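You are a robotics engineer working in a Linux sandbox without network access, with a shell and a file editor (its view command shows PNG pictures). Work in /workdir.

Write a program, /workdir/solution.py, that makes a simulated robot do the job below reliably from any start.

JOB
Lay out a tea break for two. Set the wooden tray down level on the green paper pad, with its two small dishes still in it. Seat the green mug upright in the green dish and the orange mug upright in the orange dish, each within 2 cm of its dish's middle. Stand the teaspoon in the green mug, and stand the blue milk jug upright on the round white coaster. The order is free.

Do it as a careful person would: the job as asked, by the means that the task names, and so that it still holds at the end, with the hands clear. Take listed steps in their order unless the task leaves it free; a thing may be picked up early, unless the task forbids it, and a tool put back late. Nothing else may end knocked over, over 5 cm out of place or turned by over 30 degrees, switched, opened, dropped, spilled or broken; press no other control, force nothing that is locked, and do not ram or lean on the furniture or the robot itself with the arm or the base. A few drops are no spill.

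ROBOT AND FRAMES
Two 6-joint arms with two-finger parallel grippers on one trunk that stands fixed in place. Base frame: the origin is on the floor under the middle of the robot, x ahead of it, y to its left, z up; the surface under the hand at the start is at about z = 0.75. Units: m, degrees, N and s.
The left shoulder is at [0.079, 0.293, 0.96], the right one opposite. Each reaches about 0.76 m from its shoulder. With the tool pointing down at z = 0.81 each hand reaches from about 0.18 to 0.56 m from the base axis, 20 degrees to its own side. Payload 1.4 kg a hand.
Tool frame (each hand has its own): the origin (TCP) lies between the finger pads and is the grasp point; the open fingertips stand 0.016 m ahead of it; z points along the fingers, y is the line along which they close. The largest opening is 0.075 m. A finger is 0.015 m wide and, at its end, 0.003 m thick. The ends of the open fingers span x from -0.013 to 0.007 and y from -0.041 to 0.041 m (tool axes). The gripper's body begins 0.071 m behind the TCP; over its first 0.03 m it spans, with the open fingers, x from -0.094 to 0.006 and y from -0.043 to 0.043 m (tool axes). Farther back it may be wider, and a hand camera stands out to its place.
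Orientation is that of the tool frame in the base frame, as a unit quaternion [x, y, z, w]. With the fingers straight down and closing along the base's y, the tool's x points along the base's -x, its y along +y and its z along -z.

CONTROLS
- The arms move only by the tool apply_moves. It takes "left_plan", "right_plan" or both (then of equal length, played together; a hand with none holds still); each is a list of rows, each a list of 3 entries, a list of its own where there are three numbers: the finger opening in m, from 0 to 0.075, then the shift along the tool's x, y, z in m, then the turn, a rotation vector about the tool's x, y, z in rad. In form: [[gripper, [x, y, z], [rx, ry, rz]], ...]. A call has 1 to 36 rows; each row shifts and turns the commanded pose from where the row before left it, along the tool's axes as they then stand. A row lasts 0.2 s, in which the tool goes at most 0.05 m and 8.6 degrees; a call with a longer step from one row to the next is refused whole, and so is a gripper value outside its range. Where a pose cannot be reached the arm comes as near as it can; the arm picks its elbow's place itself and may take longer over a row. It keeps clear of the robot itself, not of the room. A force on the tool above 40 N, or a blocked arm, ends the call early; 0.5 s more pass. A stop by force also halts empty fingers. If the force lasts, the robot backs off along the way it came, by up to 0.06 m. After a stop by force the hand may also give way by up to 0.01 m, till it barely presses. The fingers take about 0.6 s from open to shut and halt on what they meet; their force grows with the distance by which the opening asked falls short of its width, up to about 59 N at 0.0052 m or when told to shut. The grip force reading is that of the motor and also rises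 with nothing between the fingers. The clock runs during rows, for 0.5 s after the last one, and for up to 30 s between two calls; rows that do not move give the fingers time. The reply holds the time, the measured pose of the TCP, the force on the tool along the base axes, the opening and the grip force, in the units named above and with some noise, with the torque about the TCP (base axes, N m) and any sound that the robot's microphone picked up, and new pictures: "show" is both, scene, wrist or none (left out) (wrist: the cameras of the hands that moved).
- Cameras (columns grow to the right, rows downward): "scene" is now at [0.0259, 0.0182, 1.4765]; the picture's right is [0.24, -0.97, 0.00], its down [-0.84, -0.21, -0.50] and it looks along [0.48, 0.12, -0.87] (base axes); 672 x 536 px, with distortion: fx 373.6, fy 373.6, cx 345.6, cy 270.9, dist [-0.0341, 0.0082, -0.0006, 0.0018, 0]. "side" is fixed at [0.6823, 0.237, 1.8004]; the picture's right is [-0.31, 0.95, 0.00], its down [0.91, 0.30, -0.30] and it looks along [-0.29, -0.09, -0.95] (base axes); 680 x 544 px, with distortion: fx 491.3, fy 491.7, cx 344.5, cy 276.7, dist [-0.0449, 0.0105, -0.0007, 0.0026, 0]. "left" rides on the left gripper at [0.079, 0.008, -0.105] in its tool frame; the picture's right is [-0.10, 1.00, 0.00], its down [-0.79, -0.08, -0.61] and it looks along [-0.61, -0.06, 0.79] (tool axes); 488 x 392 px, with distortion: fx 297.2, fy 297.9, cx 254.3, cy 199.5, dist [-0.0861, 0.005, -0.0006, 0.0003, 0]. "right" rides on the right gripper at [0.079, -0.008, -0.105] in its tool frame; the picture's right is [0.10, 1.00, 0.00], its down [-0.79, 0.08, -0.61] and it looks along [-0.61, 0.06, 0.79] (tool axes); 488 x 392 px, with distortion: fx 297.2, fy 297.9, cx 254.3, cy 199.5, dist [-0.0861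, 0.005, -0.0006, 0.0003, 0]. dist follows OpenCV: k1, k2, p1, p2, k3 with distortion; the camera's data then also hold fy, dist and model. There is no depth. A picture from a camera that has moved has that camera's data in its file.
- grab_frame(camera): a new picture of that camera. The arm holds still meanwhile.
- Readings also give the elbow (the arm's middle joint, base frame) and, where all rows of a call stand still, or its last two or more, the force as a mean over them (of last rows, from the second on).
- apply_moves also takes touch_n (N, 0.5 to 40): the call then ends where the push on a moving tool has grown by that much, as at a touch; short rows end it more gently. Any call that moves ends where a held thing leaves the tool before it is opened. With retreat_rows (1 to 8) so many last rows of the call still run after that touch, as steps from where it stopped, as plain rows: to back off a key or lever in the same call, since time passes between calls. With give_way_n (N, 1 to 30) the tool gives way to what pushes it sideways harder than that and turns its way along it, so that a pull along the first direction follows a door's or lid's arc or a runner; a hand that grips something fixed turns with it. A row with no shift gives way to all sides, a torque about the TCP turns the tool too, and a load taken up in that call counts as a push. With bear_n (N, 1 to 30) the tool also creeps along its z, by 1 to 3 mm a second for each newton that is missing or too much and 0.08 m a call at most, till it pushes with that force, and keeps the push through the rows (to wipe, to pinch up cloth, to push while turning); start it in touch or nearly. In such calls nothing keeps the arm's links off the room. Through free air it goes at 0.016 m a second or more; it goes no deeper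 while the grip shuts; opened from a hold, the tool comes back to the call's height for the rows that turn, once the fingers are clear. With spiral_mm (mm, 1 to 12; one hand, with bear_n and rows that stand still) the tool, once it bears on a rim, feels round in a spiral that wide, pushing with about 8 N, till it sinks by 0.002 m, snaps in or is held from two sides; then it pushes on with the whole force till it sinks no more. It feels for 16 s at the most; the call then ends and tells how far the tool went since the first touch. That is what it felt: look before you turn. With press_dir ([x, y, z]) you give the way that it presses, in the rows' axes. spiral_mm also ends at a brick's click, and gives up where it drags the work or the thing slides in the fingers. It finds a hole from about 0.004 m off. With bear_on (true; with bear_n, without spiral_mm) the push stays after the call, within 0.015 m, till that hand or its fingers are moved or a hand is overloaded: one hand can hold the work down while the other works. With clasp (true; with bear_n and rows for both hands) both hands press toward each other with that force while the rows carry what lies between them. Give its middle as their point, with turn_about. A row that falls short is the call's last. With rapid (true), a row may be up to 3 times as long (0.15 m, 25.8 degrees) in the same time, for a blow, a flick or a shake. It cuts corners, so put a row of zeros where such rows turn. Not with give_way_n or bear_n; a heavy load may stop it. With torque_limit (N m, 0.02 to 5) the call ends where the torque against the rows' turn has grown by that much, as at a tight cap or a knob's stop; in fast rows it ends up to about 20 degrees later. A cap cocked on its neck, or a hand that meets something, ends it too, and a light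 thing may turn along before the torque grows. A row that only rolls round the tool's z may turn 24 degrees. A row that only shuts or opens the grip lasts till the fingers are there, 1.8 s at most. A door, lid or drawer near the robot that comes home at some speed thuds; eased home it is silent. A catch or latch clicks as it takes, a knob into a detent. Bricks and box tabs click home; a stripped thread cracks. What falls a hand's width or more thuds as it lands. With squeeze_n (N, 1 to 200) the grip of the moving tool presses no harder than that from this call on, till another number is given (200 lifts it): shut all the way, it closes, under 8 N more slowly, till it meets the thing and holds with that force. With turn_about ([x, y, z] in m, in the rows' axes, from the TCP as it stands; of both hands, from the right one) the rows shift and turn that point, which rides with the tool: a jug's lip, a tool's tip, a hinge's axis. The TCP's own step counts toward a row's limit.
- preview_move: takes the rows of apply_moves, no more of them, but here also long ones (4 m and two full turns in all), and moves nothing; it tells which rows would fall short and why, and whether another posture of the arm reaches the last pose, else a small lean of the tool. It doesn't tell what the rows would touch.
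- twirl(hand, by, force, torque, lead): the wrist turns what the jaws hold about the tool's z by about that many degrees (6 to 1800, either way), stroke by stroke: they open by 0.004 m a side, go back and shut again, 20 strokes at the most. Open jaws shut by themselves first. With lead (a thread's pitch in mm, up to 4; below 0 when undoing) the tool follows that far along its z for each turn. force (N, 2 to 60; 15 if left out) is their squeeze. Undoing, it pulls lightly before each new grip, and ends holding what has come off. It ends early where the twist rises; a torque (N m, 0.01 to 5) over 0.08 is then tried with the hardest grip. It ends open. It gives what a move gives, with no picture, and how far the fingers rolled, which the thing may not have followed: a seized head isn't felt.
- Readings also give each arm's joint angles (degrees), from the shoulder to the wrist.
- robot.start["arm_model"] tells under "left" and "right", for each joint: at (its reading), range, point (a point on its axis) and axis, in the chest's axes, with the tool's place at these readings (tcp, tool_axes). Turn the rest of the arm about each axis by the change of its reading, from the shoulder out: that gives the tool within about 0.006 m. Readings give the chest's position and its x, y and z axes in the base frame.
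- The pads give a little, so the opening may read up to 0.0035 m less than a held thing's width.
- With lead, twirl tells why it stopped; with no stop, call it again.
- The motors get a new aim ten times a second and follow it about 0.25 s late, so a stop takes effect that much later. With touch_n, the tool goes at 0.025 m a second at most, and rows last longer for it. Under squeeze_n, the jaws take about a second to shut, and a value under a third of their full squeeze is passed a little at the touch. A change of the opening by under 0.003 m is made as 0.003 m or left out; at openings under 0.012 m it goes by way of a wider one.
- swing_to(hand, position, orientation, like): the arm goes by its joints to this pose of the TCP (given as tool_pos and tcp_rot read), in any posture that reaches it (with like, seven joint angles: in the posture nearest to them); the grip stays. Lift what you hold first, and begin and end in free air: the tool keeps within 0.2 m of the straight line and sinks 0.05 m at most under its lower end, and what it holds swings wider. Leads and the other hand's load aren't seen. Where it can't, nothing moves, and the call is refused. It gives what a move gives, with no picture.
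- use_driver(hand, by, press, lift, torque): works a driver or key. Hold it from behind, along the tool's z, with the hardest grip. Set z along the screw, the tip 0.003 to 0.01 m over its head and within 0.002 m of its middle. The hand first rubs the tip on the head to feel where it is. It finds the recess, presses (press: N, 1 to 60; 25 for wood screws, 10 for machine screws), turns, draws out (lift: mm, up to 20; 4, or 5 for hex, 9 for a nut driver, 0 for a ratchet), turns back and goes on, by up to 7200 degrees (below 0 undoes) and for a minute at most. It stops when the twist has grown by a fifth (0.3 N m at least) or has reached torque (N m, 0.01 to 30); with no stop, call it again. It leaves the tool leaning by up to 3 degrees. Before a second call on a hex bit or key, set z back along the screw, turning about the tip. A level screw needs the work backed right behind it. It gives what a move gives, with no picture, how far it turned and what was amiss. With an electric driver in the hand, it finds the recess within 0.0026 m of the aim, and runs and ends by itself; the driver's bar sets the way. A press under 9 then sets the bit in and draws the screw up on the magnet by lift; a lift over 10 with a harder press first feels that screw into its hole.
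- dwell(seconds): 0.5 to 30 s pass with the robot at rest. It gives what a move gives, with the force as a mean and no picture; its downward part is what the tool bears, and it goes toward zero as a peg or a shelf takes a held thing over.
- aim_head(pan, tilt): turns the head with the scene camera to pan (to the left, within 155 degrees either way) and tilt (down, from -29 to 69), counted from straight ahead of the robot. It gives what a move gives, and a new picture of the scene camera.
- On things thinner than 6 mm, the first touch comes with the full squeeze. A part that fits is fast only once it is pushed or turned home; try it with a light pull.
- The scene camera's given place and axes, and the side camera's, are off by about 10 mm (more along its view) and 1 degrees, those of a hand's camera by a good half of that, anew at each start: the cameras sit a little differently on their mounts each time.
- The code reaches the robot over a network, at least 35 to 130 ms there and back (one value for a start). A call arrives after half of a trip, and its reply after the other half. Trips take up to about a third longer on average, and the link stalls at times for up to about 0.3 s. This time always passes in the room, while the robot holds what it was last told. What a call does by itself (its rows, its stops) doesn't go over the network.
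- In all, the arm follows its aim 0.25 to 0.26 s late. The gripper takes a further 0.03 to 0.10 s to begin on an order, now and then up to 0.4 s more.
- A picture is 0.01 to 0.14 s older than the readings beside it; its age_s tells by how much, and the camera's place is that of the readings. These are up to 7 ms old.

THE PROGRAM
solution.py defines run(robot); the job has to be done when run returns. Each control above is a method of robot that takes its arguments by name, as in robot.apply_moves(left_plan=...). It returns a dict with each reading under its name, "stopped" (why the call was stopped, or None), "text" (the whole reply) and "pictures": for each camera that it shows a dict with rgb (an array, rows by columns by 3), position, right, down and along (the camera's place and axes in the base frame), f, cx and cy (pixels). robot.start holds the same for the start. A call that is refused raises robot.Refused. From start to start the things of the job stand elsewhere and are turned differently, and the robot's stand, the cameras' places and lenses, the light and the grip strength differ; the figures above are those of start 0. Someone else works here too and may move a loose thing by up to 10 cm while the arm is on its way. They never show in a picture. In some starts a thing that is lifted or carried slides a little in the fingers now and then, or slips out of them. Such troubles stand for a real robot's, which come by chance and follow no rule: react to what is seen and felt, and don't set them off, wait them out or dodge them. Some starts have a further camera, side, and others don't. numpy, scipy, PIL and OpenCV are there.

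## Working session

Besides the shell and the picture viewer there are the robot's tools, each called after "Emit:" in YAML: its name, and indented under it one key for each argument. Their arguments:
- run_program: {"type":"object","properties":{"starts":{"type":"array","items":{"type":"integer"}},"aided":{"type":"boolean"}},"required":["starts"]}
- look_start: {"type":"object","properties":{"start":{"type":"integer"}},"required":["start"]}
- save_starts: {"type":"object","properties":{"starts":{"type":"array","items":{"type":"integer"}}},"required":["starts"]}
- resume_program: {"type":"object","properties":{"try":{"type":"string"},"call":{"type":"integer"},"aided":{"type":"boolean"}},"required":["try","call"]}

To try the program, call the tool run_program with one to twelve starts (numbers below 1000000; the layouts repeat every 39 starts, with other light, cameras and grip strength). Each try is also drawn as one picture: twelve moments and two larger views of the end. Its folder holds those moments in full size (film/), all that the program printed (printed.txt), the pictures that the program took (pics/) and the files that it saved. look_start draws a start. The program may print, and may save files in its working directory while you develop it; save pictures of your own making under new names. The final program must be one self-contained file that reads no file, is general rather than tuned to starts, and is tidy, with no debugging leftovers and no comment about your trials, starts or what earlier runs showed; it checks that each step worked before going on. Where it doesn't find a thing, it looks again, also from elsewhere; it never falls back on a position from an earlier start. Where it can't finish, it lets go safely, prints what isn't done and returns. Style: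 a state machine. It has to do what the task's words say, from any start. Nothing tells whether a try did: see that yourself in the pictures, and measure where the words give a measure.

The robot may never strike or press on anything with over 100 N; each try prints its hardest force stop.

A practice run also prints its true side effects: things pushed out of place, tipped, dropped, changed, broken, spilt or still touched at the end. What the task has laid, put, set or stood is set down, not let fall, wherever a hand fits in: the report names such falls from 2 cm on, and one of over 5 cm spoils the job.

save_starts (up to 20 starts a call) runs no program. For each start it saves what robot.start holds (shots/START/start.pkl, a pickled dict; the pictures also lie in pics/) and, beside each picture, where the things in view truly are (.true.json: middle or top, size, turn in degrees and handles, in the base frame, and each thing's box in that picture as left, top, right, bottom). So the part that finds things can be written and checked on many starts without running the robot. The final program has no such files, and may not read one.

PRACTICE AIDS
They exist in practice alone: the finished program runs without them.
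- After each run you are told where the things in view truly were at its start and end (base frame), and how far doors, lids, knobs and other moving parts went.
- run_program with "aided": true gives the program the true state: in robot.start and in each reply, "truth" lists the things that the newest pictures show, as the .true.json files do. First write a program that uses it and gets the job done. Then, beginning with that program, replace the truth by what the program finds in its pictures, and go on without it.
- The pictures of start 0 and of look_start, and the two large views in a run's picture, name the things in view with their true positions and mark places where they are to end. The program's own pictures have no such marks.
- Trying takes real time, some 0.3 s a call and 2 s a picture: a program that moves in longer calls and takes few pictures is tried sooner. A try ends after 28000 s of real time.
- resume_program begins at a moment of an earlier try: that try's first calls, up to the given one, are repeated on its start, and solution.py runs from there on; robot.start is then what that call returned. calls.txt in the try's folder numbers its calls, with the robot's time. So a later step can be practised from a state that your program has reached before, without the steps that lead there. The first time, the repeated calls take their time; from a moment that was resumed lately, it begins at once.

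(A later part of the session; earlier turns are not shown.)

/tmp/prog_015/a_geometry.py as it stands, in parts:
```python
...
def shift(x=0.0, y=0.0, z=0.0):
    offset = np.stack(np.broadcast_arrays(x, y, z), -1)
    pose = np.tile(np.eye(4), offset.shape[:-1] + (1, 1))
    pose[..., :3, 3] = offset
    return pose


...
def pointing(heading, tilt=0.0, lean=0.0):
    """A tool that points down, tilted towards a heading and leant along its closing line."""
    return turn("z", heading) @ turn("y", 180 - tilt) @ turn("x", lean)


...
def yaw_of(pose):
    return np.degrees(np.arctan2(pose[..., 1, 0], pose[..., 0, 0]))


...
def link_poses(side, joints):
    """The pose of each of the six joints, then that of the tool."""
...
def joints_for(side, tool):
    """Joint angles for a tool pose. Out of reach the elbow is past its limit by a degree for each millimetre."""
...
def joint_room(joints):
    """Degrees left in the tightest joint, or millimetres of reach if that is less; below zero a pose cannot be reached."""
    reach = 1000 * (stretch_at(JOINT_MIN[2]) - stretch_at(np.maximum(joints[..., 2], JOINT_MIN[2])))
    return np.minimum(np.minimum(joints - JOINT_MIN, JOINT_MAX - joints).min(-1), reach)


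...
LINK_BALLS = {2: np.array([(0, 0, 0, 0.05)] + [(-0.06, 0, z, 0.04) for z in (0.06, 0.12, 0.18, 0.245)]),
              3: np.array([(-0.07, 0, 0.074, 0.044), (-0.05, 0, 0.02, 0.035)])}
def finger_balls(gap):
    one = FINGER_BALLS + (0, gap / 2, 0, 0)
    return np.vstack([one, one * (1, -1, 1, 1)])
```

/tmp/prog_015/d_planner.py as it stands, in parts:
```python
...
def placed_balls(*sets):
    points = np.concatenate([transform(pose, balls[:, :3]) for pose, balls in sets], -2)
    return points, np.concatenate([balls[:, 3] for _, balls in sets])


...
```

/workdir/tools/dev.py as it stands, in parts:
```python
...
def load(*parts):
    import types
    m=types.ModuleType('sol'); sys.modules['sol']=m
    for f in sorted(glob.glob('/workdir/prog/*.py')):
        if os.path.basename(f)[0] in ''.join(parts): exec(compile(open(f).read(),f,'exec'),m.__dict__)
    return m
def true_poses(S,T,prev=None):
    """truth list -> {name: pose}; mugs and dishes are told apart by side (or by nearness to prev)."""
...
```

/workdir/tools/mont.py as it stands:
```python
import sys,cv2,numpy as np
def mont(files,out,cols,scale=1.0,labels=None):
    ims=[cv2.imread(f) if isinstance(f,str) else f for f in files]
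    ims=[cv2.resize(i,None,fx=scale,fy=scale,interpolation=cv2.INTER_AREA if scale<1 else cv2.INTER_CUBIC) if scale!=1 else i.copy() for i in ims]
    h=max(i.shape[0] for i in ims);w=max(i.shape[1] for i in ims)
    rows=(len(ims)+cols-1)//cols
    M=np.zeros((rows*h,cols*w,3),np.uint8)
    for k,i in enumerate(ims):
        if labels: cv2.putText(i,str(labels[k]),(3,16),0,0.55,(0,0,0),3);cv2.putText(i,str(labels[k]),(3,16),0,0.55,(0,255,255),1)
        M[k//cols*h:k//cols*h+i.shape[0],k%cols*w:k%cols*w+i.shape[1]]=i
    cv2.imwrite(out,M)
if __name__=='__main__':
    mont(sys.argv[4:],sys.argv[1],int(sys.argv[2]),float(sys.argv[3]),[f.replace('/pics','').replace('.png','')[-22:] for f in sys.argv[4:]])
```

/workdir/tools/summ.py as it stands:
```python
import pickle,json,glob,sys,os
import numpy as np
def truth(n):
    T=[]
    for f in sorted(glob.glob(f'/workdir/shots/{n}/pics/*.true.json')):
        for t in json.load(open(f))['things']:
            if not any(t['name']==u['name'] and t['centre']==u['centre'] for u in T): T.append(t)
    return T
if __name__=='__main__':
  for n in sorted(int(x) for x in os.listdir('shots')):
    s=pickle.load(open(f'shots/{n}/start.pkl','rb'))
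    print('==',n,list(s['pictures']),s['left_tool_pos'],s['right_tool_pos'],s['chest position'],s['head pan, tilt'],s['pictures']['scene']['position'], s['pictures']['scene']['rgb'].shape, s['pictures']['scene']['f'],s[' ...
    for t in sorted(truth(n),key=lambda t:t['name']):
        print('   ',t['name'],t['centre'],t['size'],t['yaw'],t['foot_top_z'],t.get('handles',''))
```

```bash
cd /workdir && cat prog/e_arm.py prog/f_job.py
```

```text
# ---------------------------------------------------------------- moving an arm

STIFFNESS = np.array([80.0, 80.0, 90.0, 15.0, 16.0, 18.0])   # N m per radian
FRICTION = np.array([0.2, 0.6, 0.35, 0.35, 0.3, 0.25])      # degrees by which a moving joint stays behind
FAST, STEADY, SLOW, GENTLE = (0.04, 7.0), (0.022, 5.0), (0.011, 2.5), (0.005, 1.5)   # shift and turn per row
RESTING_ROWS = 3   # at the end of a move: a picture only agrees with the readings once the hand is still


class Stopped(Exception):
    """A move was cut short by a push on the hand, or by the loss of what it held."""


class Arm:
    """Moves one arm through true poses, allowing for its reading errors, its sag and its friction."""

    def __init__(self, robot, scene, side):
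        self.robot, self.scene, self.side = robot, scene, side
        self.aim = scene.reading(side)
        self.opening = OPEN
        self.load = None          # weight and its centre in the tool frame
        self.trim = np.zeros(6)   # joint angles added to make up for what the arm fell short by

    @property
    def pose(self):
        return self.scene.pose(self.side)

    @property
    def gap(self):
        return self.scene.gap[self.side]

    def sag(self, joints):
        if self.load is None:
            return np.zeros(6)
        weight, centre = self.load
        force = -weight * tool_pose(self.side, joints)[2, :3]
        return np.degrees(jacobian(self.side, joints).T @ np.r_[force, np.cross(centre, force)] / STIFFNESS)

    def send(self, aims, **options):
        for first in range(0, len(aims), 36):
            poses = [self.aim, *aims[first:first + 36]]
            rows = [[self.opening, step[:3].tolist(), step[3:].tolist()] for step in map(step_between, poses, poses[1:])]
            reply = self.robot.apply_moves(**{self.side + "_plan": rows}, **options)
            self.scene.read(reply)
            self.aim = poses[-1]
            if reply["stopped"]:
                self.aim, self.trim = self.scene.reading(self.side), np.zeros(6)
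                raise Stopped(reply["stopped"])

    def follow(self, way, pace):
        """Goes along joint angles that stand for true poses, easing in and out."""
        joints = self.scene.joint_readings(self.side, tool_pose(self.side, way))
        lead = list(accumulate(np.diff(joints, axis=0), lambda lead, step: np.clip(lead + 4 * step, -FRICTION, FRICTION),
                               initial=np.zeros(6)))
        joints = joints + lead - [self.sag(row) for row in joints] + self.trim
        present = joints_for(self.side, self.aim)
        fade = np.linspace(1, 0, len(joints))[:, None] ** 2
        joints = np.clip(joints + fade * (present - joints[0]), JOINT_MIN - (1, 1, 3, 0.5, 0.5, 0.5), JOINT_MAX + 0.5)
        poses = tool_pose(self.side, joints)
        steps = abs(np.array([step_between(a, b) for a, b in zip(poses, poses[1:])]))
        rows = np.r_[0, np.cumsum(np.max([np.linalg.norm(steps[:, :3], axis=1) / pace[0],
                                          np.degrees(np.linalg.norm(steps[:, 3:], axis=1)) / pace[1],
                                          abs(np.diff(joints, axis=0)).max(1) / 9], axis=0) + 1e-6)]
        count = int(rows[-1]) + (3 if rows[-1] > 2 else 1)
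        speed = np.minimum(np.minimum(np.arange(1, count + 1), np.arange(count, 0, -1)) / 3, 1)
        times = np.cumsum(np.r_[speed, np.zeros(RESTING_ROWS)]) / speed.sum() * rows[-1]
        self.send(tool_pose(self.side, np.transpose([np.interp(times, rows, angle) for angle in joints.T])))

    def go(self, target, pace=SLOW):
        self.follow(line(self.side, self.pose, target), pace)

    def make_up_for(self, target):
        """Adds what the arm now falls short of a pose by to its coming moves."""
        short = self.scene.joint_readings(self.side, target) - self.scene.joints[self.side]
        self.trim = np.clip(self.trim + 0.8 * short, -5, 5)

    def settle(self, target, tolerance=0.002, tries=3):
        for _ in range(tries):
            if distance(self.pose, target) < tolerance:
                break
            self.make_up_for(target)
            self.go(target)

    def relax(self):
        """Stops pulling or pushing: the command comes to where the tool is."""
        self.load, self.trim = None, np.zeros(6)
        self.go(self.pose)

    def set_fingers(self, opening, squeeze=FULL_SQUEEZE, rows=3):
        self.opening = opening
        self.send([self.aim] * rows, squeeze_n=squeeze)


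# ---------------------------------------------------------------- the job

TRIES_PER_THING, MOST_SEARCHES, MOST_DETOURS, MOST_STOPS = 14, 2, 3, 20
HEAD_TILT = 55


class TeaBreak:
    """The state machine. Each state is a method that returns the next one, or None at the end.

    begin -> survey -> choose -> approach -> grasp -> lift -> carry -> set_down -> let_go -> survey ... -> finish
    A thing that is not seen leads to search, a failed check to back_off, and a stopped move to recover.
    """

    def __init__(self, robot):
        self.robot = robot
        self.scene = Scene(robot.start)
        self.planner = Planner(self.scene)
        self.arms = {side: Arm(robot, self.scene, side) for side in SIDES}
        self.pan = robot.start["head pan, tilt"][0]
        self.plan, self.seen_from_hand = None, False
        self.tries, self.vain_searches, self.stops = Counter(), Counter(), 0
        self.given_up = {}   # thing: why

    # ---- helpers

    @property
    def arm(self):
        return self.arms[self.plan.side]

    @property
    def into_mug(self):
        return self.plan.name == "spoon" and self.plan.final

    def look(self, camera, wanted=()):
        return self.scene.observe(self.robot.grab_frame(camera=camera)["pictures"][camera], camera, wanted)

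    def look_ahead(self, pan):
        reply = self.robot.aim_head(pan=pan, tilt=HEAD_TILT)
        self.scene.read(reply)
        return self.scene.observe(reply["pictures"]["scene"], "scene", SHAPES)

    def travel(self, arm, target, pace=FAST, carried=None):
        arm.trim = np.zeros(6)
        arm.follow(self.planner.route(arm.side, arm.pose, target, arm.gap if carried else arm.opening, carried), pace)

    def park(self):
        for arm in self.arms.values():
            parked = tool_pose(arm.side, PARKED[arm.side])
            if distance(arm.pose, parked) > 0.04:
                self.travel(arm, parked)

    def in_place(self, name):
        if {name, SUPPORTS[name]} & self.scene.missing:
            return False
        if name == "spoon":
            return self.scene.spoon_in_mug()
        pose = self.scene.pose(name)
        x, y = (np.linalg.inv(self.scene.pose(SUPPORTS[name])) @ pose)[:2, 3]
        if name == "tray":
            return abs(x) < 0.025 and abs(y) < 0.045 and tilt_of(pose) < 4
        return np.hypot(x, y) < (0.013 if name in DISHES else 0.024) and tilt_of(pose) < 7

    def is_held(self):
        least, most = GRIPS[self.plan.name].holding
        return least < self.arm.gap < most

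    def has_rolled(self):
        return self.plan.name == "spoon" and self.arm.gap < SPOON_EDGEWISE

    def has_slid(self):
        return distance(np.linalg.inv(self.scene.in_hand(self.plan.name)), self.plan.hold) > 0.011

    def grasp_pose(self):
        return self.scene.pose(self.plan.name) @ self.plan.grasp

    def still_fits(self, planned):
        """Looks from the hand, and tells whether the thing stands as the plan assumed."""
        name, side = self.plan.name, self.plan.side
        self.seen_from_hand |= name in self.look(side, [name])
        step = step_between(planned, self.scene.pose(name))
        return (name not in self.scene.missing and np.linalg.norm(step[:3]) < 0.04 and np.degrees(abs(step[3:])).max() < 15
                and joint_room(joints_for(side, self.grasp_pose())) > -3)

    def follow_support(self, camera):
        """Looks, and keeps the goal with what the thing is to stand on. Tells whether that was still in its place."""
        support = SUPPORTS[self.plan.name]
        before = self.scene.pose(support)
        self.look(camera, [support] if self.plan.final else [])
        moved = (self.scene.pose(support) - before)[:2, 3] * self.plan.final
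        self.plan.goal = shift(*moved) @ self.plan.goal
        return np.hypot(*moved) < 0.03

    def release_pose(self, height=0.0):
        return shift(z=height) @ self.plan.goal @ np.linalg.inv(self.scene.in_hand(self.plan.name))

    def line_up(self, height, tolerance):
        """Brings the held thing to a height above its goal. Tells whether the goal stayed in its place meanwhile."""
        for _ in range(3):
            target = self.release_pose(height)
            self.arm.go(target)
            if not self.follow_support(self.plan.side):
                return False
            self.arm.make_up_for(target)
            if distance(self.arm.pose, self.release_pose(height)) < tolerance:
                break
        return True

    # ---- states

    def begin(self):
        """A first look, past the arms. It only serves to move them aside; all things are then sought anew."""
        self.look("scene", SHAPES)
        self.scene.missing = set(SHAPES)
        return self.survey

    def survey(self):
        """Looks the table over with the arms out of the way."""
        self.park()
        self.look_ahead(self.pan)
        return self.choose

    def choose(self):
        """Plans the move of the first thing that is not in its place."""
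        for name in SUPPORTS:
            if name in self.given_up or self.in_place(name):
                continue
            self.tries[name] += 1
            lost = self.scene.missing & {name, SUPPORTS[name]}
            if self.tries[name] > TRIES_PER_THING:
                self.given_up[name] = "it did not come to rest there"
            elif any(self.vain_searches[thing] >= MOST_SEARCHES for thing in lost):
                self.given_up[name] = "not found: " + ", ".join(sorted(lost))
            elif lost or self.scene.missing - set(self.vain_searches):
                return self.search
            else:
                self.plan = self.planner.plan(name)
                if self.plan:
                    return self.approach
                self.given_up[name] = "no hand can take it there"
        return self.finish

    def search(self):
        """Looks for missing things with the other cameras and from other places."""
        if "side" in self.robot.start["pictures"]:
            self.look("side", self.scene.missing)
        for side, lookout in LOOKOUTS:
            if self.scene.missing:
                self.travel(self.arms[side], lookout)
                self.look(side, self.scene.missing)
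            if self.scene.missing:
                self.look_ahead(self.pan + (25 if side == "left" else -25))
        self.vain_searches.update(self.scene.missing)
        self.scene.unsteady |= self.scene.missing & set(VESSELS)
        self.park()
        return self.choose

    def approach(self):
        """Brings the hand near in two stages and looks after each, since the thing may have been moved."""
        arm, planned = self.arm, self.scene.pose(self.plan.name)
        arm.opening, self.seen_from_hand = GRIPS[self.plan.name].opening, False
        self.travel(arm, standoff(arm.side, self.grasp_pose()))
        if not self.still_fits(planned):
            return self.back_off
        for _ in range(3):
            near = standoff(arm.side, self.grasp_pose(), 0.035, 0.005)
            arm.go(near)
            arm.make_up_for(near)
            if not self.still_fits(planned):
                return self.back_off
            off = distance(arm.pose, standoff(arm.side, self.grasp_pose(), 0.035, 0.005))
            if off < 0.004:
                break
        return self.grasp if self.seen_from_hand and off < 0.015 else self.back_off

    def grasp(self):
        """Slides the fingers over the thing, and shuts them once they are seen to be in place."""
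        plan, arm, planned = self.plan, self.arm, self.scene.pose(self.plan.name)
        for _ in range(3):
            target = self.grasp_pose()
            arm.go(target)
            if not self.still_fits(planned) or distance(arm.pose, target) > 0.015:
                return self.back_off
            if distance(arm.pose, self.grasp_pose()) < 0.003:
                break
            arm.make_up_for(target)
        if plan.name == "spoon":
            arm.go(shift(z=-0.012) @ arm.pose, GENTLE)
        arm.set_fingers(0, GRIPS[plan.name].squeeze, rows=8)
        if not self.is_held():
            return self.back_off
        plan.origin = self.scene.pose(plan.name)
        self.scene.attach(plan.name, arm.side, np.linalg.inv(plan.hold))
        return self.lift

    def lift(self):
        """Raises the thing a little, and puts it back if it does not stay fast between the fingers."""
        plan, arm = self.plan, self.arm
        arm.load, arm.trim = (SHAPES[plan.name].weight, self.scene.centre_in_hand(plan.name)), np.zeros(6)
        raised = shift(z=GRIPS[plan.name].lift) @ arm.pose
        arm.go(raised)
        arm.settle(raised, 0.006)
        self.look(arm.side)
        if not self.is_held():
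            return self.recover
        if self.has_slid():
            self.plan = replace(plan, goal=plan.origin, final=False)
            return self.set_down
        return self.carry

    def carry(self):
        """Takes the thing to above its goal, and checks the grip and the goal there."""
        plan, arm = self.plan, self.arm
        if plan.final and self.has_rolled():
            plan = self.plan = self.planner.new_goal(plan, False)
        height = MUG_HEIGHT + 0.015 if self.into_mug else GRIPS[plan.name].lift
        self.travel(arm, self.release_pose(height), SLOW if plan.name == "tray" else STEADY, plan.name)
        arm.make_up_for(self.release_pose(height))
        unmoved = all([self.follow_support(camera) for camera in ("scene", arm.side)])
        if not self.is_held():
            return self.recover
        in_reach = joint_room(joints_for(arm.side, self.release_pose())) > -4
        if not plan.final or unmoved and in_reach and not self.has_rolled() and self.line_up(height, 0.008):
            return self.set_down
        self.plan = self.planner.new_goal(plan, plan.detours < MOST_DETOURS)
        return self.carry

    def set_down(self):
        """Lines the thing up just above its goal, then lowers it until it stands."""
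        arm = self.arm
        if not self.line_up(0.012, 0.003):
            self.plan = self.planner.new_goal(self.plan, self.plan.detours < MOST_DETOURS)
            return self.carry
        for depth in (0.0,) if self.into_mug else (0.004, 0.011):
            arm.go(self.release_pose(-depth), GENTLE)
            if (arm.pose - self.release_pose())[2, 3] < 0.002:
                break
        return self.let_go

    def let_go(self):
        plan, arm, scene = self.plan, self.arm, self.scene
        arm.relax()
        if self.into_mug:
            scene.lose("spoon")
        else:
            scene.detach(plan.name, plan.goal[2, 3])
        arm.set_fingers(min(arm.gap + 0.02, OPEN))
        arm.go(standoff(arm.side, arm.pose, 0.07, 0.02))
        self.look(arm.side)
        return self.survey

    def back_off(self):
        """Draws the empty hand clear, to start again from a new look."""
        arm = self.arm
        self.planner.note_failure(self.plan)
        arm.relax()
        arm.set_fingers(GRIPS[self.plan.name].opening)
        arm.go(standoff(arm.side, arm.pose, 0.04, 0.04))
        return self.survey

    def recover(self):
        """After a stop: carries on with what is still held, or looks for what has slipped out."""
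        self.stops += 1
        if self.plan is None or self.stops > MOST_STOPS + 2:
            return self.survey if self.stops <= MOST_STOPS else self.finish
        if self.scene.held(self.plan.name):
            if self.is_held():
                return self.carry if self.stops <= MOST_STOPS else self.let_go
            self.scene.lose(self.plan.name)
        return self.back_off

    def finish(self):
        for name, support in SUPPORTS.items():
            if not self.in_place(name):
                why = self.given_up.get(name, "the arms were stopped too often")
                print(f"Not done: the {name} is not in its place at the {support} ({why}).")


def run(robot):
    job = TeaBreak(robot)
    state = job.begin
    while state:
        try:
            state = state()
        except (Stopped, robot.Refused):
            state = job.recover
```

```bash
cd /workdir && cat src/devlog.py tools/build.sh tools/bo.sh tools/nt.sh tools/ed.py src/spoononly.py; cat tools/testplan.py
```

```text
# ---- development harness
import pickle,traceback,copy,time,sys
LOG=[]; JOB=[]; NOTES=open('notes.txt','w'); TRUTH=[[]]; NOW=[0]; PREV={}
def say(*a): print(*a,file=NOTES,flush=True)
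def true_poses(T,prev):
    out={}
    for keys,nm,off,dy in ((('green mug','orange mug'),'mug',.0187,0),(('green dish','orange dish'),'dish',0,90),(('jug',),'jug',.0185,0),(('pad',),'pad',0,0),(('tray',),'tray',0,90),(('coaster',),'coaster',0,0),(('spoon',),'teaspoon',-.048,0)):
        for t in T:
            if nm in t['name']:
                P=shift(*t['centre'][:2],t['foot_top_z'][0])@turn('z',t['yaw']+dy)@shift(-off)
                if nm=='teaspoon':
                    if t['centre'][1]>.8: continue
                    CEN[0]=np.array(t['centre'])
                ks=[k for k in keys if k in prev]
                if ks: out[min(ks,key=lambda k:distance(prev[k],P))]=(P,t.get('tilt',0))
    return out
class Spy:
    def __init__(s,r): s._r=r; s.start=r.start; s.Refused=r.Refused; LOG.append(dict(call='start',reply=r.start))
    def __getattr__(s,name):
        def f(**k):
            try: r=getattr(s._r,name)(**k)
            except s.Refused as e: say('   REFUSED',e); raise
            LOG.append(dict(call=name,args=k,reply={a:b for a,b in r.items() if a!='pictures'}))
            NOW[0]=r.get('t',NOW[0])
            if r.get('truth'): TRUTH[0]=r['truth']
            if r.get('stopped'): say('   STOPPED',len(LOG)-1,r['stopped'][:70])
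            for key in r:
                if 'out of reach' in key: say('   ',len(LOG)-1,key,str(r[key])[:80])
            return r
        return f
LOOKS=[]; OFF=[np.zeros(3)]; CEN=[0]; WAS=[None]
_obs=Scene.observe
def observe(s,picture,camera,wanted=()):
    before=copy.deepcopy(s.__dict__); wanted=list(wanted); t0=time.time(); shown=_obs(s,picture,camera,wanted)
    pic=dict(picture); pic['rgb']=cv2.imencode('.png',picture['rgb'])[1]
    LOOKS.append(dict(call=len(LOG)-1,before=before,after=copy.deepcopy(s.__dict__),picture=pic,camera=camera,wanted=wanted,truth=TRUTH[0]))
    W=true_poses(TRUTH[0],{k:s.pose(k) for k in s.known()}); job=JOB[0]; out=[]
    focus=[job.plan.name,SUPPORTS[job.plan.name]] if job.plan else []
    E=[(s.pose(k)-P)[:3,3]*(1,1,0) for k,(P,_) in W.items() if k not in s.missing and k!='spoon']; med=np.median(E,0) if len(E)>2 else OFF[0]; OFF[0]=med
    for k,(P,tilt) in W.items():
        T=s.pose(k); e=((T-P)[:3,3]-med)*1000;
        if k=='spoon': e=((T@shift(-.048,0,.007))[:3,3]-CEN[0]-med)*1000
        pass; dy=wrap(yaw_of(T)-yaw_of(P))
        if k in('tray','pad'): dy=(dy+90)%180-90
        if 'dish' in k or k=='coaster': dy=0
        if k in focus[:1] or k in focus and s.held(focus[0]) or (np.abs(e).max()>15 or abs(dy)>15) and not (k=="spoon" and s.spoon_in_mug()): out.append('%s%s(%d %d %d y%d t%d/%d)'%(k[:1]+k.split()[-1][:1] if ' ' in k else k[:2],'' if k in shown else '?',*np.round(e),round(dy),round(tilt_of(T)),round(tilt)))
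    say('  L%d%s'%(len(LOOKS)-1,camera[:2]),*out,'MISSING %s'%sorted(s.missing) if s.missing!=WAS[0] else ''); WAS[0]=set(s.missing)
    return shown
Scene.observe=observe
def wrapstate(n):
    f=getattr(TeaBreak,n)
    def g(s):
        x=''
        if s.plan and n not in('survey','choose','search','finish'):
            a=s.arm; x='%s%s %s %s gap%.1f'%(s.plan.name,'' if s.plan.final else '*',a.side[0],np.round(a.pose[:3,3]*1000).astype(int),a.gap*1000)
            if n=='approach': x+=' cost%.1f tilt%d'%(s.plan.cost,180-tilt_of(s.grasp_pose()))
            if n in('grasp','lift','back_off'): x+=' off%s'%np.round(step_between(s.grasp_pose(),a.pose)*[1e3,1e3,1e3,57,57,57]).astype(int)
            if n=='let_go': x+=' off%s'%np.round((s.scene.pose(s.plan.name)-s.plan.goal)[:3,3]*1000).astype(int)
        if n!='choose': say('%s c%d t%d'%(n,len(LOG)-1,NOW[0]),x)
        return f(s)
    setattr(TeaBreak,n,g)
for n in 'begin survey choose search approach grasp lift carry set_down let_go back_off recover finish'.split(): wrapstate(n)
_init=TeaBreak.__init__
def init(s,r): _init(s,r); JOB.append(s)
TeaBreak.__init__=init
_run=run
def run(robot):
    try: _run(Spy(robot))
    except Exception: traceback.print_exc(file=sys.stdout)
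    finally:
        pickle.dump(LOG,open('log.pkl','wb')); pickle.dump(LOOKS,open('looks.pkl','wb'))
        if JOB: print('tries',dict(JOB[0].tries),'stops',JOB[0].stops,'t',NOW[0])
#!/bin/bash
cd /workdir; python3 - "$@" <<'P'
import sys,glob
s='\n\n'.join(open(f).read().strip('\n')+'\n' for f in sorted(glob.glob('prog/*.py')))
if sys.argv[1:2]==['dev']: s+=open('src/devlog.py').read()
for x in sys.argv[2:]: s+='\n'+open(f'src/{x}.py').read()
open('solution.py','w').write(s); compile(s,'s','exec'); print(len(s.splitlines()),'lines')
P
#!/bin/bash
# the looks before each back_off / recover / search / staged move
for r in "$@"; do echo "== $r"; awk '/^  L/{n++; l=$0; next} /^(back_off|recover|search)|STOPPED|REFUSED/{print prev " >>" l " >> " $0; l=""} /^[a-z]/{prev=$1}' /workdir/runs/$r/notes.txt | sed 's/  */ /g; s/\[ /[/g; s/ t0\/0//g; s/ y0//g' | cut -c1-${W:-230} | head -${N:-14}; done
#!/bin/bash
# nt.sh RUN [pattern-to-start] [states]
awk -v p="${2:-begin}" '$0~p{on=1} on' /workdir/runs/$1/notes.txt | awk '/^  L/{printf "%s", $0; next} /^(survey|carry|set_down)/{printf " |%s",substr($1,1,3); next} {printf "\n%s",$0}' | sed 's/  */ /g; s/\[ /[/g; s/ t0\/0//g; s/ y0//g' | sed -n "2,$((${3:-20}+1))p" | cut -c1-${4:-420}; echo
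import glob
def sub(key,a,b):
    f=glob.glob(f'/workdir/prog/{key}_*.py')[0]; s=open(f).read(); assert s.count(a)==1,(f,a,s.count(a)); open(f,'w').write(s.replace(a,b))
def between(key,a,b,new):
    f=glob.glob(f'/workdir/prog/{key}_*.py')[0]; s=open(f).read(); i=s.index(a); j=s.index(b,i+1); open(f,'w').write(s[:i]+new+s[j:])
for k in list(SUPPORTS):
    if k!='spoon': del SUPPORTS[k]
TRIES_PER_THING=5
from dev import *
S=load('abd')
class Fake:
    def __init__(s,W):
        s.W=W; s.parent={k:None for k in W}; s.parent['green dish']=s.parent['orange dish']='tray'
    def is_bare(s,p,r): return np.full(len(p),True)
    def known(s): return list(s.W)
    def pose(s,n): return s.W[n]
    def move(s,n,T):
        for k in s.W:
            if s.parent[k]==n: s.W[k]=T@np.linalg.inv(s.W[n])@s.W[k]
        s.W[n]=T
def ang(T):
    return 'tilt%3.0f lean%3.0f'%(180-S.tilt_of(T),np.degrees(np.arcsin(T[2,1])))
for n in (map(int,sys.argv[1:]) if sys.argv[1:] else range(39)):
    sc=Fake(true_poses(S,truth(n))); P=S.Planner(sc); out=[]; t0=time.time()
    for name in ('tray','green mug','orange mug','jug','spoon'):
        for k in range(3):
            p=P.plan(name)
            if p is None: out.append(name+' NONE'); break
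            a=sc.pose(p.name)@p.grasp; b=p.goal@p.hold
            out.append('%s%s %s %.1f %d/%d>%d'%(p.name[:3],'' if p.final else '*',p.side[0],p.cost,round(180-S.tilt_of(a)),round(np.degrees(np.arcsin(a[2,1]))),round(180-S.tilt_of(b))))
            if name=='tray': out[-1]+=' @%s'%np.round((p.grasp@S.shift(z=.016))[:2,3]*1000).astype(int)
            sc.move(p.name,p.goal)
            if p.final: break
    print(n,' | '.join(out),'%.0fs'%(time.time()-t0),flush=True)
```

View /workdir/out/m1.png

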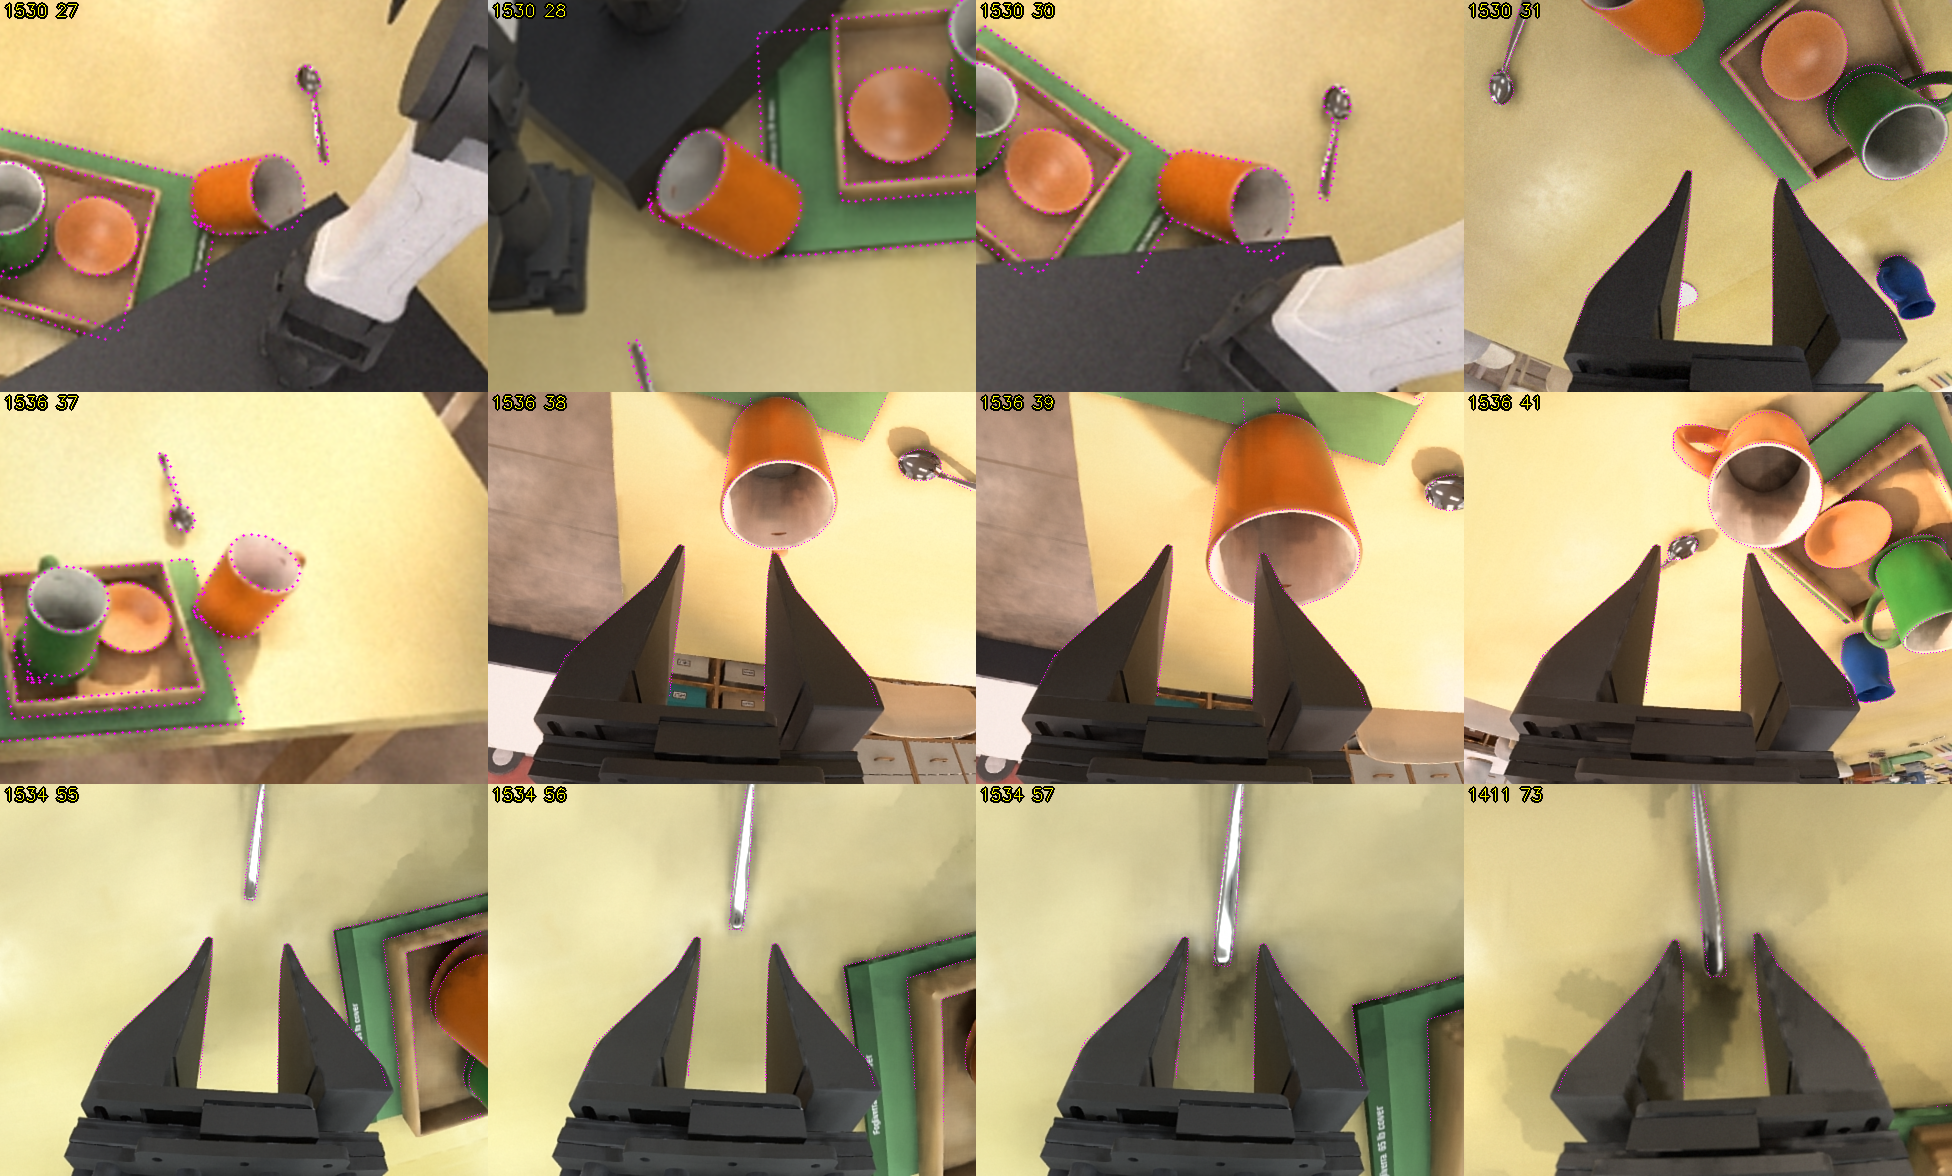

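```bash
cd /workdir && cat tools/dev.py | head -60; ls shots | sort -n | tr '\n' ' '; cat tools/testfind.py
```

```text
import sys,pickle,json,glob,os,time
sys.path[:0]=['/workdir/tools']
import numpy as np,cv2
from mont import mont
from summ import truth
np.set_printoptions(precision=4,suppress=True,linewidth=200)
def load(*parts):
    import types
    m=types.ModuleType('sol'); sys.modules['sol']=m
    for f in sorted(glob.glob('/workdir/prog/*.py')):
        if os.path.basename(f)[0] in ''.join(parts): exec(compile(open(f).read(),f,'exec'),m.__dict__)
    return m
def true_poses(S,T,prev=None):
    """truth list -> {name: pose}; mugs and dishes are told apart by side (or by nearness to prev)."""
    out={}; tr=[t for t in T if 'tray' in t['name']]; ty=tr[0]['yaw']+90 if tr else 0
    for keys,nm,off,dy in ((('green mug','orange mug'),'mug',.0187,0),(('green dish','orange dish'),'dish',0,90),(('jug',),'jug',.0185,0),(('pad',),'pad',0,0),(('tray',),'tray',0,90),(('coaster',),'coaster',0,0),(('spoon',),'teaspoon',-.048,0)):
        c=sorted([t for t in T if nm in t['name']],key=lambda t:-(S.turn('z',-ty)[:3,:3]@t['centre'])[1])
        P=[S.shift(*t['centre'][:2],t['foot_top_z'][0])@S.turn('z',t['yaw']+dy)@S.shift(-off) for t in c]
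        if prev and len(keys)==2:
            if len(P)==1: keys=[min(keys,key=lambda k:S.distance(prev[k],P[0]))]
            elif len(P)==2 and sum(S.distance(prev[k],p) for k,p in zip(keys,P))>sum(S.distance(prev[k],p) for k,p in zip(keys,P[::-1])): P=P[::-1]
        out.update(zip(keys,P))
    return out
def draw(S,sc,pic,camera,scale=1,names=None):
    v=S.View(pic); im=cv2.resize(pic['rgb'][...,::-1].copy(),None,fx=scale,fy=scale,interpolation=cv2.INTER_CUBIC)
    L=sc.layers(camera,names or sc.known()); layer,behind,X,n=v.trace(L,3)
    for a,l in zip(v.pixels(X),layer):
        cv2.circle(im,tuple(np.round((a+.5)*scale-.5).astype(int)),0 if scale<1.5 else 1,(0,0,255) if L[l-1][0] in sc.missing else (255,0,255),-1)
    return im
def errs(S,sc,W):
    out={}
    for k in sc.known():
        if k in W:
            T=sc.pose(k); dy=S.wrap(S.yaw_of(T)-S.yaw_of(W[k]))
            if k in('tray','pad'): dy=(dy+90)%180-90
            if 'dish' in k or k=='coaster': dy=0
            out[k]=np.r_[(T-W[k])[:3,3]*1000,dy]
    return out
0 1 2 3 4 5 6 7 8 9 10 11 12 13 14 15 16 17 18 19 20 21 22 23 24 25 26 27 28 29 30 31 32 33 34 35 36 37 38 39 from dev import *
S=load('abc')
cam=sys.argv[1]; ims=[]; lab=[]; SC={k:[] for k in S.SHAPES}
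for n in (map(int,sys.argv[2:]) if sys.argv[2:] else range(39)):
    st=pickle.load(open(f'shots/{n}/start.pkl','rb')); sc=S.Scene(st); W=true_poses(S,truth(n)); t0=time.time()
    if cam not in st["pictures"]: continue
    pic=st["pictures"][cam]; shown=sc.observe(pic,cam,S.SHAPES); E=errs(S,sc,W); v=S.View(pic)
    med=np.median([e[:2] for e in E.values()],0); bad=[]
    # camera fitted to the true poses
    ref=S.Scene(st); ref.base[cam+' camera']=v.given_pose
    for k in S.SHAPES: ref.put(k,W[k],S.spread(.1,.1))
    ref.fit(v,cam,list(S.SHAPES))
    for k in S.SHAPES:
        s,sh=v.match(S.SHAPES[k].probes,(np.linalg.inv(ref.pose(cam+' camera'))@W[k])[None],ref.hidden_from(v,cam,k,S.SHAPES))
        if sh[0]>.5: SC[k].append(s[0])
        if k not in shown:
            if sh[0]>.4: bad.append('MISS %s (%.2f,%.2f)'%(k,s[0],sh[0]))
        elif np.hypot(*(E[k][:2]-med))>14 or abs(E[k][3])>12: bad.append('%s %s (%.2f,%.2f)'%(k,np.round(E[k]-[*med,0,0]),s[0],sh[0]))
    if bad: print(n,'%.1fs'%(time.time()-t0),*bad,flush=True); ims.append(draw(S,sc,pic,cam)); lab.append(n)
for k in SC: print(k,np.round(np.percentile(SC[k],[0,10,50]),2) if SC[k] else '',len(SC[k]))
if ims: mont(ims[:9],'out/m1.png',3,1,lab[:9])
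```

```bash
cd /workdir && cat > /tmp/l27.py <<'E'
import sys; sys.path.insert(0,'tools')
from dev import *
S=load('abd')
for n in range(39):
    W=true_poses(S,truth(n)); P=W['spoon']
    e=(P@S.shift(-.118))[:2,3]; 
    r=lambda p:min(np.hypot(p[0]-.06,p[1]-s) for s in(.3,-.3))
    print(n,np.round(P[:2,3],3),round(S.yaw_of(P)),'bowl r %.3f end r %.3f'%(r(P[:2,3]),r(e)))
print({k:(np.round(v[:2,3],3).tolist(),round(S.yaw_of(v))) for k,v in true_poses(S,truth(27)).items()})
E
OMP_NUM_THREADS=1 python3 /tmp/l27.py | sort -k9 -n | tail -14
```

```text
33 [ 0.548 -0.421] 116 bowl r 0.503 end r 0.585
34 [ 0.242 -0.582] -152 bowl r 0.335 end r 0.364
35 [ 0.496 -0.434] -43 bowl r 0.456 end r 0.354
36 [ 0.632 -0.303] -179 bowl r 0.572 end r 0.690
37 [ 0.586 -0.377] -8 bowl r 0.531 end r 0.413
38 [ 0.661 -0.331] -107 bowl r 0.602 end r 0.641
4 [ 0.602 -0.321] 4 bowl r 0.542 end r 0.425
5 [ 0.618 -0.304] 178 bowl r 0.558 end r 0.676
7 [ 0.598 -0.235] -164 bowl r 0.542 end r 0.659
8 [ 0.593 -0.306] -117 bowl r 0.533 end r 0.595
9 [ 0.282 -0.51 ] 54 bowl r 0.306 end r 0.342
25 [ 0.569 -0.2  ] 9 bowl r 0.519 end r 0.401
6 [ 0.569 -0.14 ] 156 bowl r 0.534 end r 0.627
21 [ 0.655 -0.39 ] -89 bowl r 0.602 end r 0.593
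```

```bash
cd /workdir && OMP_NUM_THREADS=1 python3 /tmp/l27.py | grep -E "^27 |^\{"; OMP_NUM_THREADS=1 python3 /tmp/l27.py | awk '{print $(NF-3),$NF,$1}' | sort -n | tail -8; ls shots/27/pics; ls runs | grep start27
```

```text
27 [ 0.77  -0.235] 131 bowl r 0.713 end r 0.787
{'green mug': ([0.529, 0.301], -90), 'orange mug': ([0.43, -0.209], -90), 'green dish': ([0.729, -0.006], 0), 'orange dish': ([0.759, -0.094], 0), 'jug': ([0.647, 0.403], -61), 'pad': ([0.497, -0.025], 88), 'tray': ([0.744, -0.05], 0), 'coaster': ([0.752, 0.246], -101), 'spoon': ([0.77, -0.235], 131)}
0.602 0.593 21
0.602 0.641 38
0.607 0.497 18
0.618 0.590 16
0.625 0.525 1
0.628 0.537 10
0.640 0.522 14
0.713 0.787 27
000_left.json
000_left.png
000_left.true.json
000_right.json
000_right.png
000_right.true.json
000_scene.json
000_scene.png
000_scene.true.json
000_side.json
000_side.png
000_side.true.json
004_start27
005_start27
```

View /workdir/shots/27/pics/000_side.png

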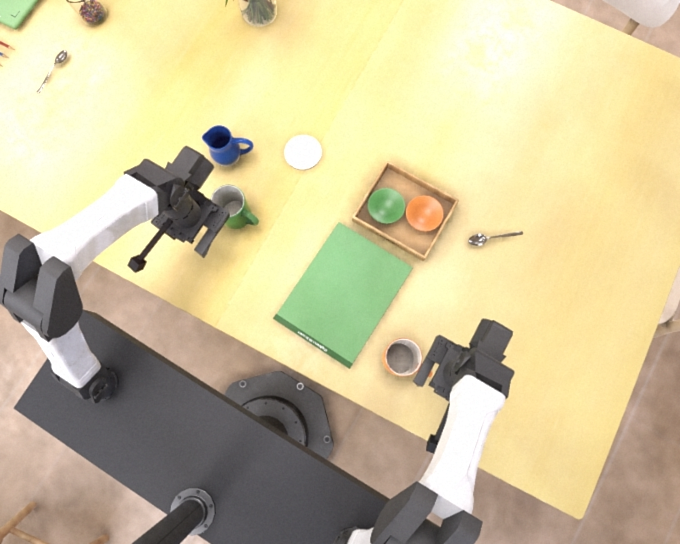

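```bash
cd /workdir && cat > /tmp/l27b.py <<'E'
import sys; sys.path.insert(0,'tools')
from dev import *
S=load('abd')
W=true_poses(S,truth(27)); P=W['spoon']
print([t for t in truth(27) if 'spoon' in t['name']])
# farthest reach of the fingertips on the table by tilt
for tilt in range(30,86,5):
    r=np.arange(.5,1.0,.002)
    T=S.shift(.06+r,-.3,S.TABLE+.003)@S.pointing(0,tilt)@S.shift(z=-.016)
    j=S.joints_for('right',T); ok=S.joint_room(j)>0
    i=np.flatnonzero(ok)[-1]
    links=S.link_poses('right',j[i]); pts,rad=S.placed_balls((links[-1],S.PALM_BALLS),*[(links[k],b) for k,b in S.LINK_BALLS.items()])
    fp,fr=S.placed_balls((links[-1],S.finger_balls(.03)))
    print(tilt,'reach %.3f'%r[i],np.round(j[i]),'table clear %.3f'%((pts[:,2]-rad).min()-.75),'fingers',np.round(fp[:10,2]-fr[:10]-.75,3))
E
OMP_NUM_THREADS=1 python3 /tmp/l27b.py
```

```text
[{'name': 'teaspoon', 'centre': [0.801, -0.271, 0.757], 'size': [0.14, 0.029, 0.014], 'yaw': 131.0, 'tilt': 0, 'foot_top_z': [0.75, 0.764], 'handles': [[0.814, -0.286, 0.757]]}]
30 reach 0.624 [ 0. 82. 21. 47. -0.  0.] table clear 0.056 fingers [0.001 0.006 0.017 0.026 0.034 0.048 0.055 0.075 0.074 0.11 ]
35 reach 0.644 [ 0. 81. 25. 39. -0.  0.] table clear 0.044 fingers [0.001 0.006 0.016 0.026 0.032 0.048 0.053 0.075 0.07  0.112]
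40 reach 0.666 [ 0. 85. 21. 35. -0.  0.] table clear 0.031 fingers [0.001 0.006 0.014 0.026 0.03  0.048 0.049 0.074 0.066 0.112]
45 reach 0.684 [ 0. 84. 25. 26. -0.  0.] table clear 0.018 fingers [0.    0.007 0.013 0.026 0.028 0.047 0.045 0.073 0.061 0.112]
50 reach 0.702 [ 0. 86. 24. 20. -0.  0.] table clear 0.005 fingers [-0.     0.007  0.012  0.026  0.025  0.046  0.041  0.071  0.055  0.11 ]
55 reach 0.718 [ 0. 87. 25. 13. -0.  0.] table clear -0.009 fingers [-0.     0.007  0.01   0.025  0.022  0.045  0.037  0.069  0.049  0.108]
60 reach 0.734 [ 0. 92. 19.  9. -0.  0.] table clear -0.022 fingers [-0.001  0.007  0.009  0.024  0.019  0.043  0.032  0.065  0.042  0.105]
65 reach 0.746 [ 0. 94. 19.  2. -0.  0.] table clear -0.036 fingers [-0.001  0.007  0.007  0.023  0.015  0.041  0.026  0.062  0.035  0.1  ]
70 reach 0.754 [ 0. 94. 24. -8. -0.  0.] table clear -0.049 fingers [-0.001  0.007  0.005  0.022  0.012  0.038  0.021  0.058  0.028  0.095]
75 reach 0.762 [  0.  98.  21. -13.  -0.   0.] table clear -0.062 fingers [-0.001  0.007  0.003  0.021  0.008  0.035  0.015  0.053  0.02   0.09 ]
80 reach 0.766 [  0. 100.  21. -21.  -0.   0.] table clear -0.074 fingers [-0.002  0.007  0.002  0.019  0.005  0.032  0.009  0.048  0.012  0.083]
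85 reach 0.766 [  0. 101.  24. -30.  -0.   0.] table clear -0.086 fingers [-0.002  0.007 -0.     0.018  0.001  0.029  0.003  0.042  0.004  0.076]
```

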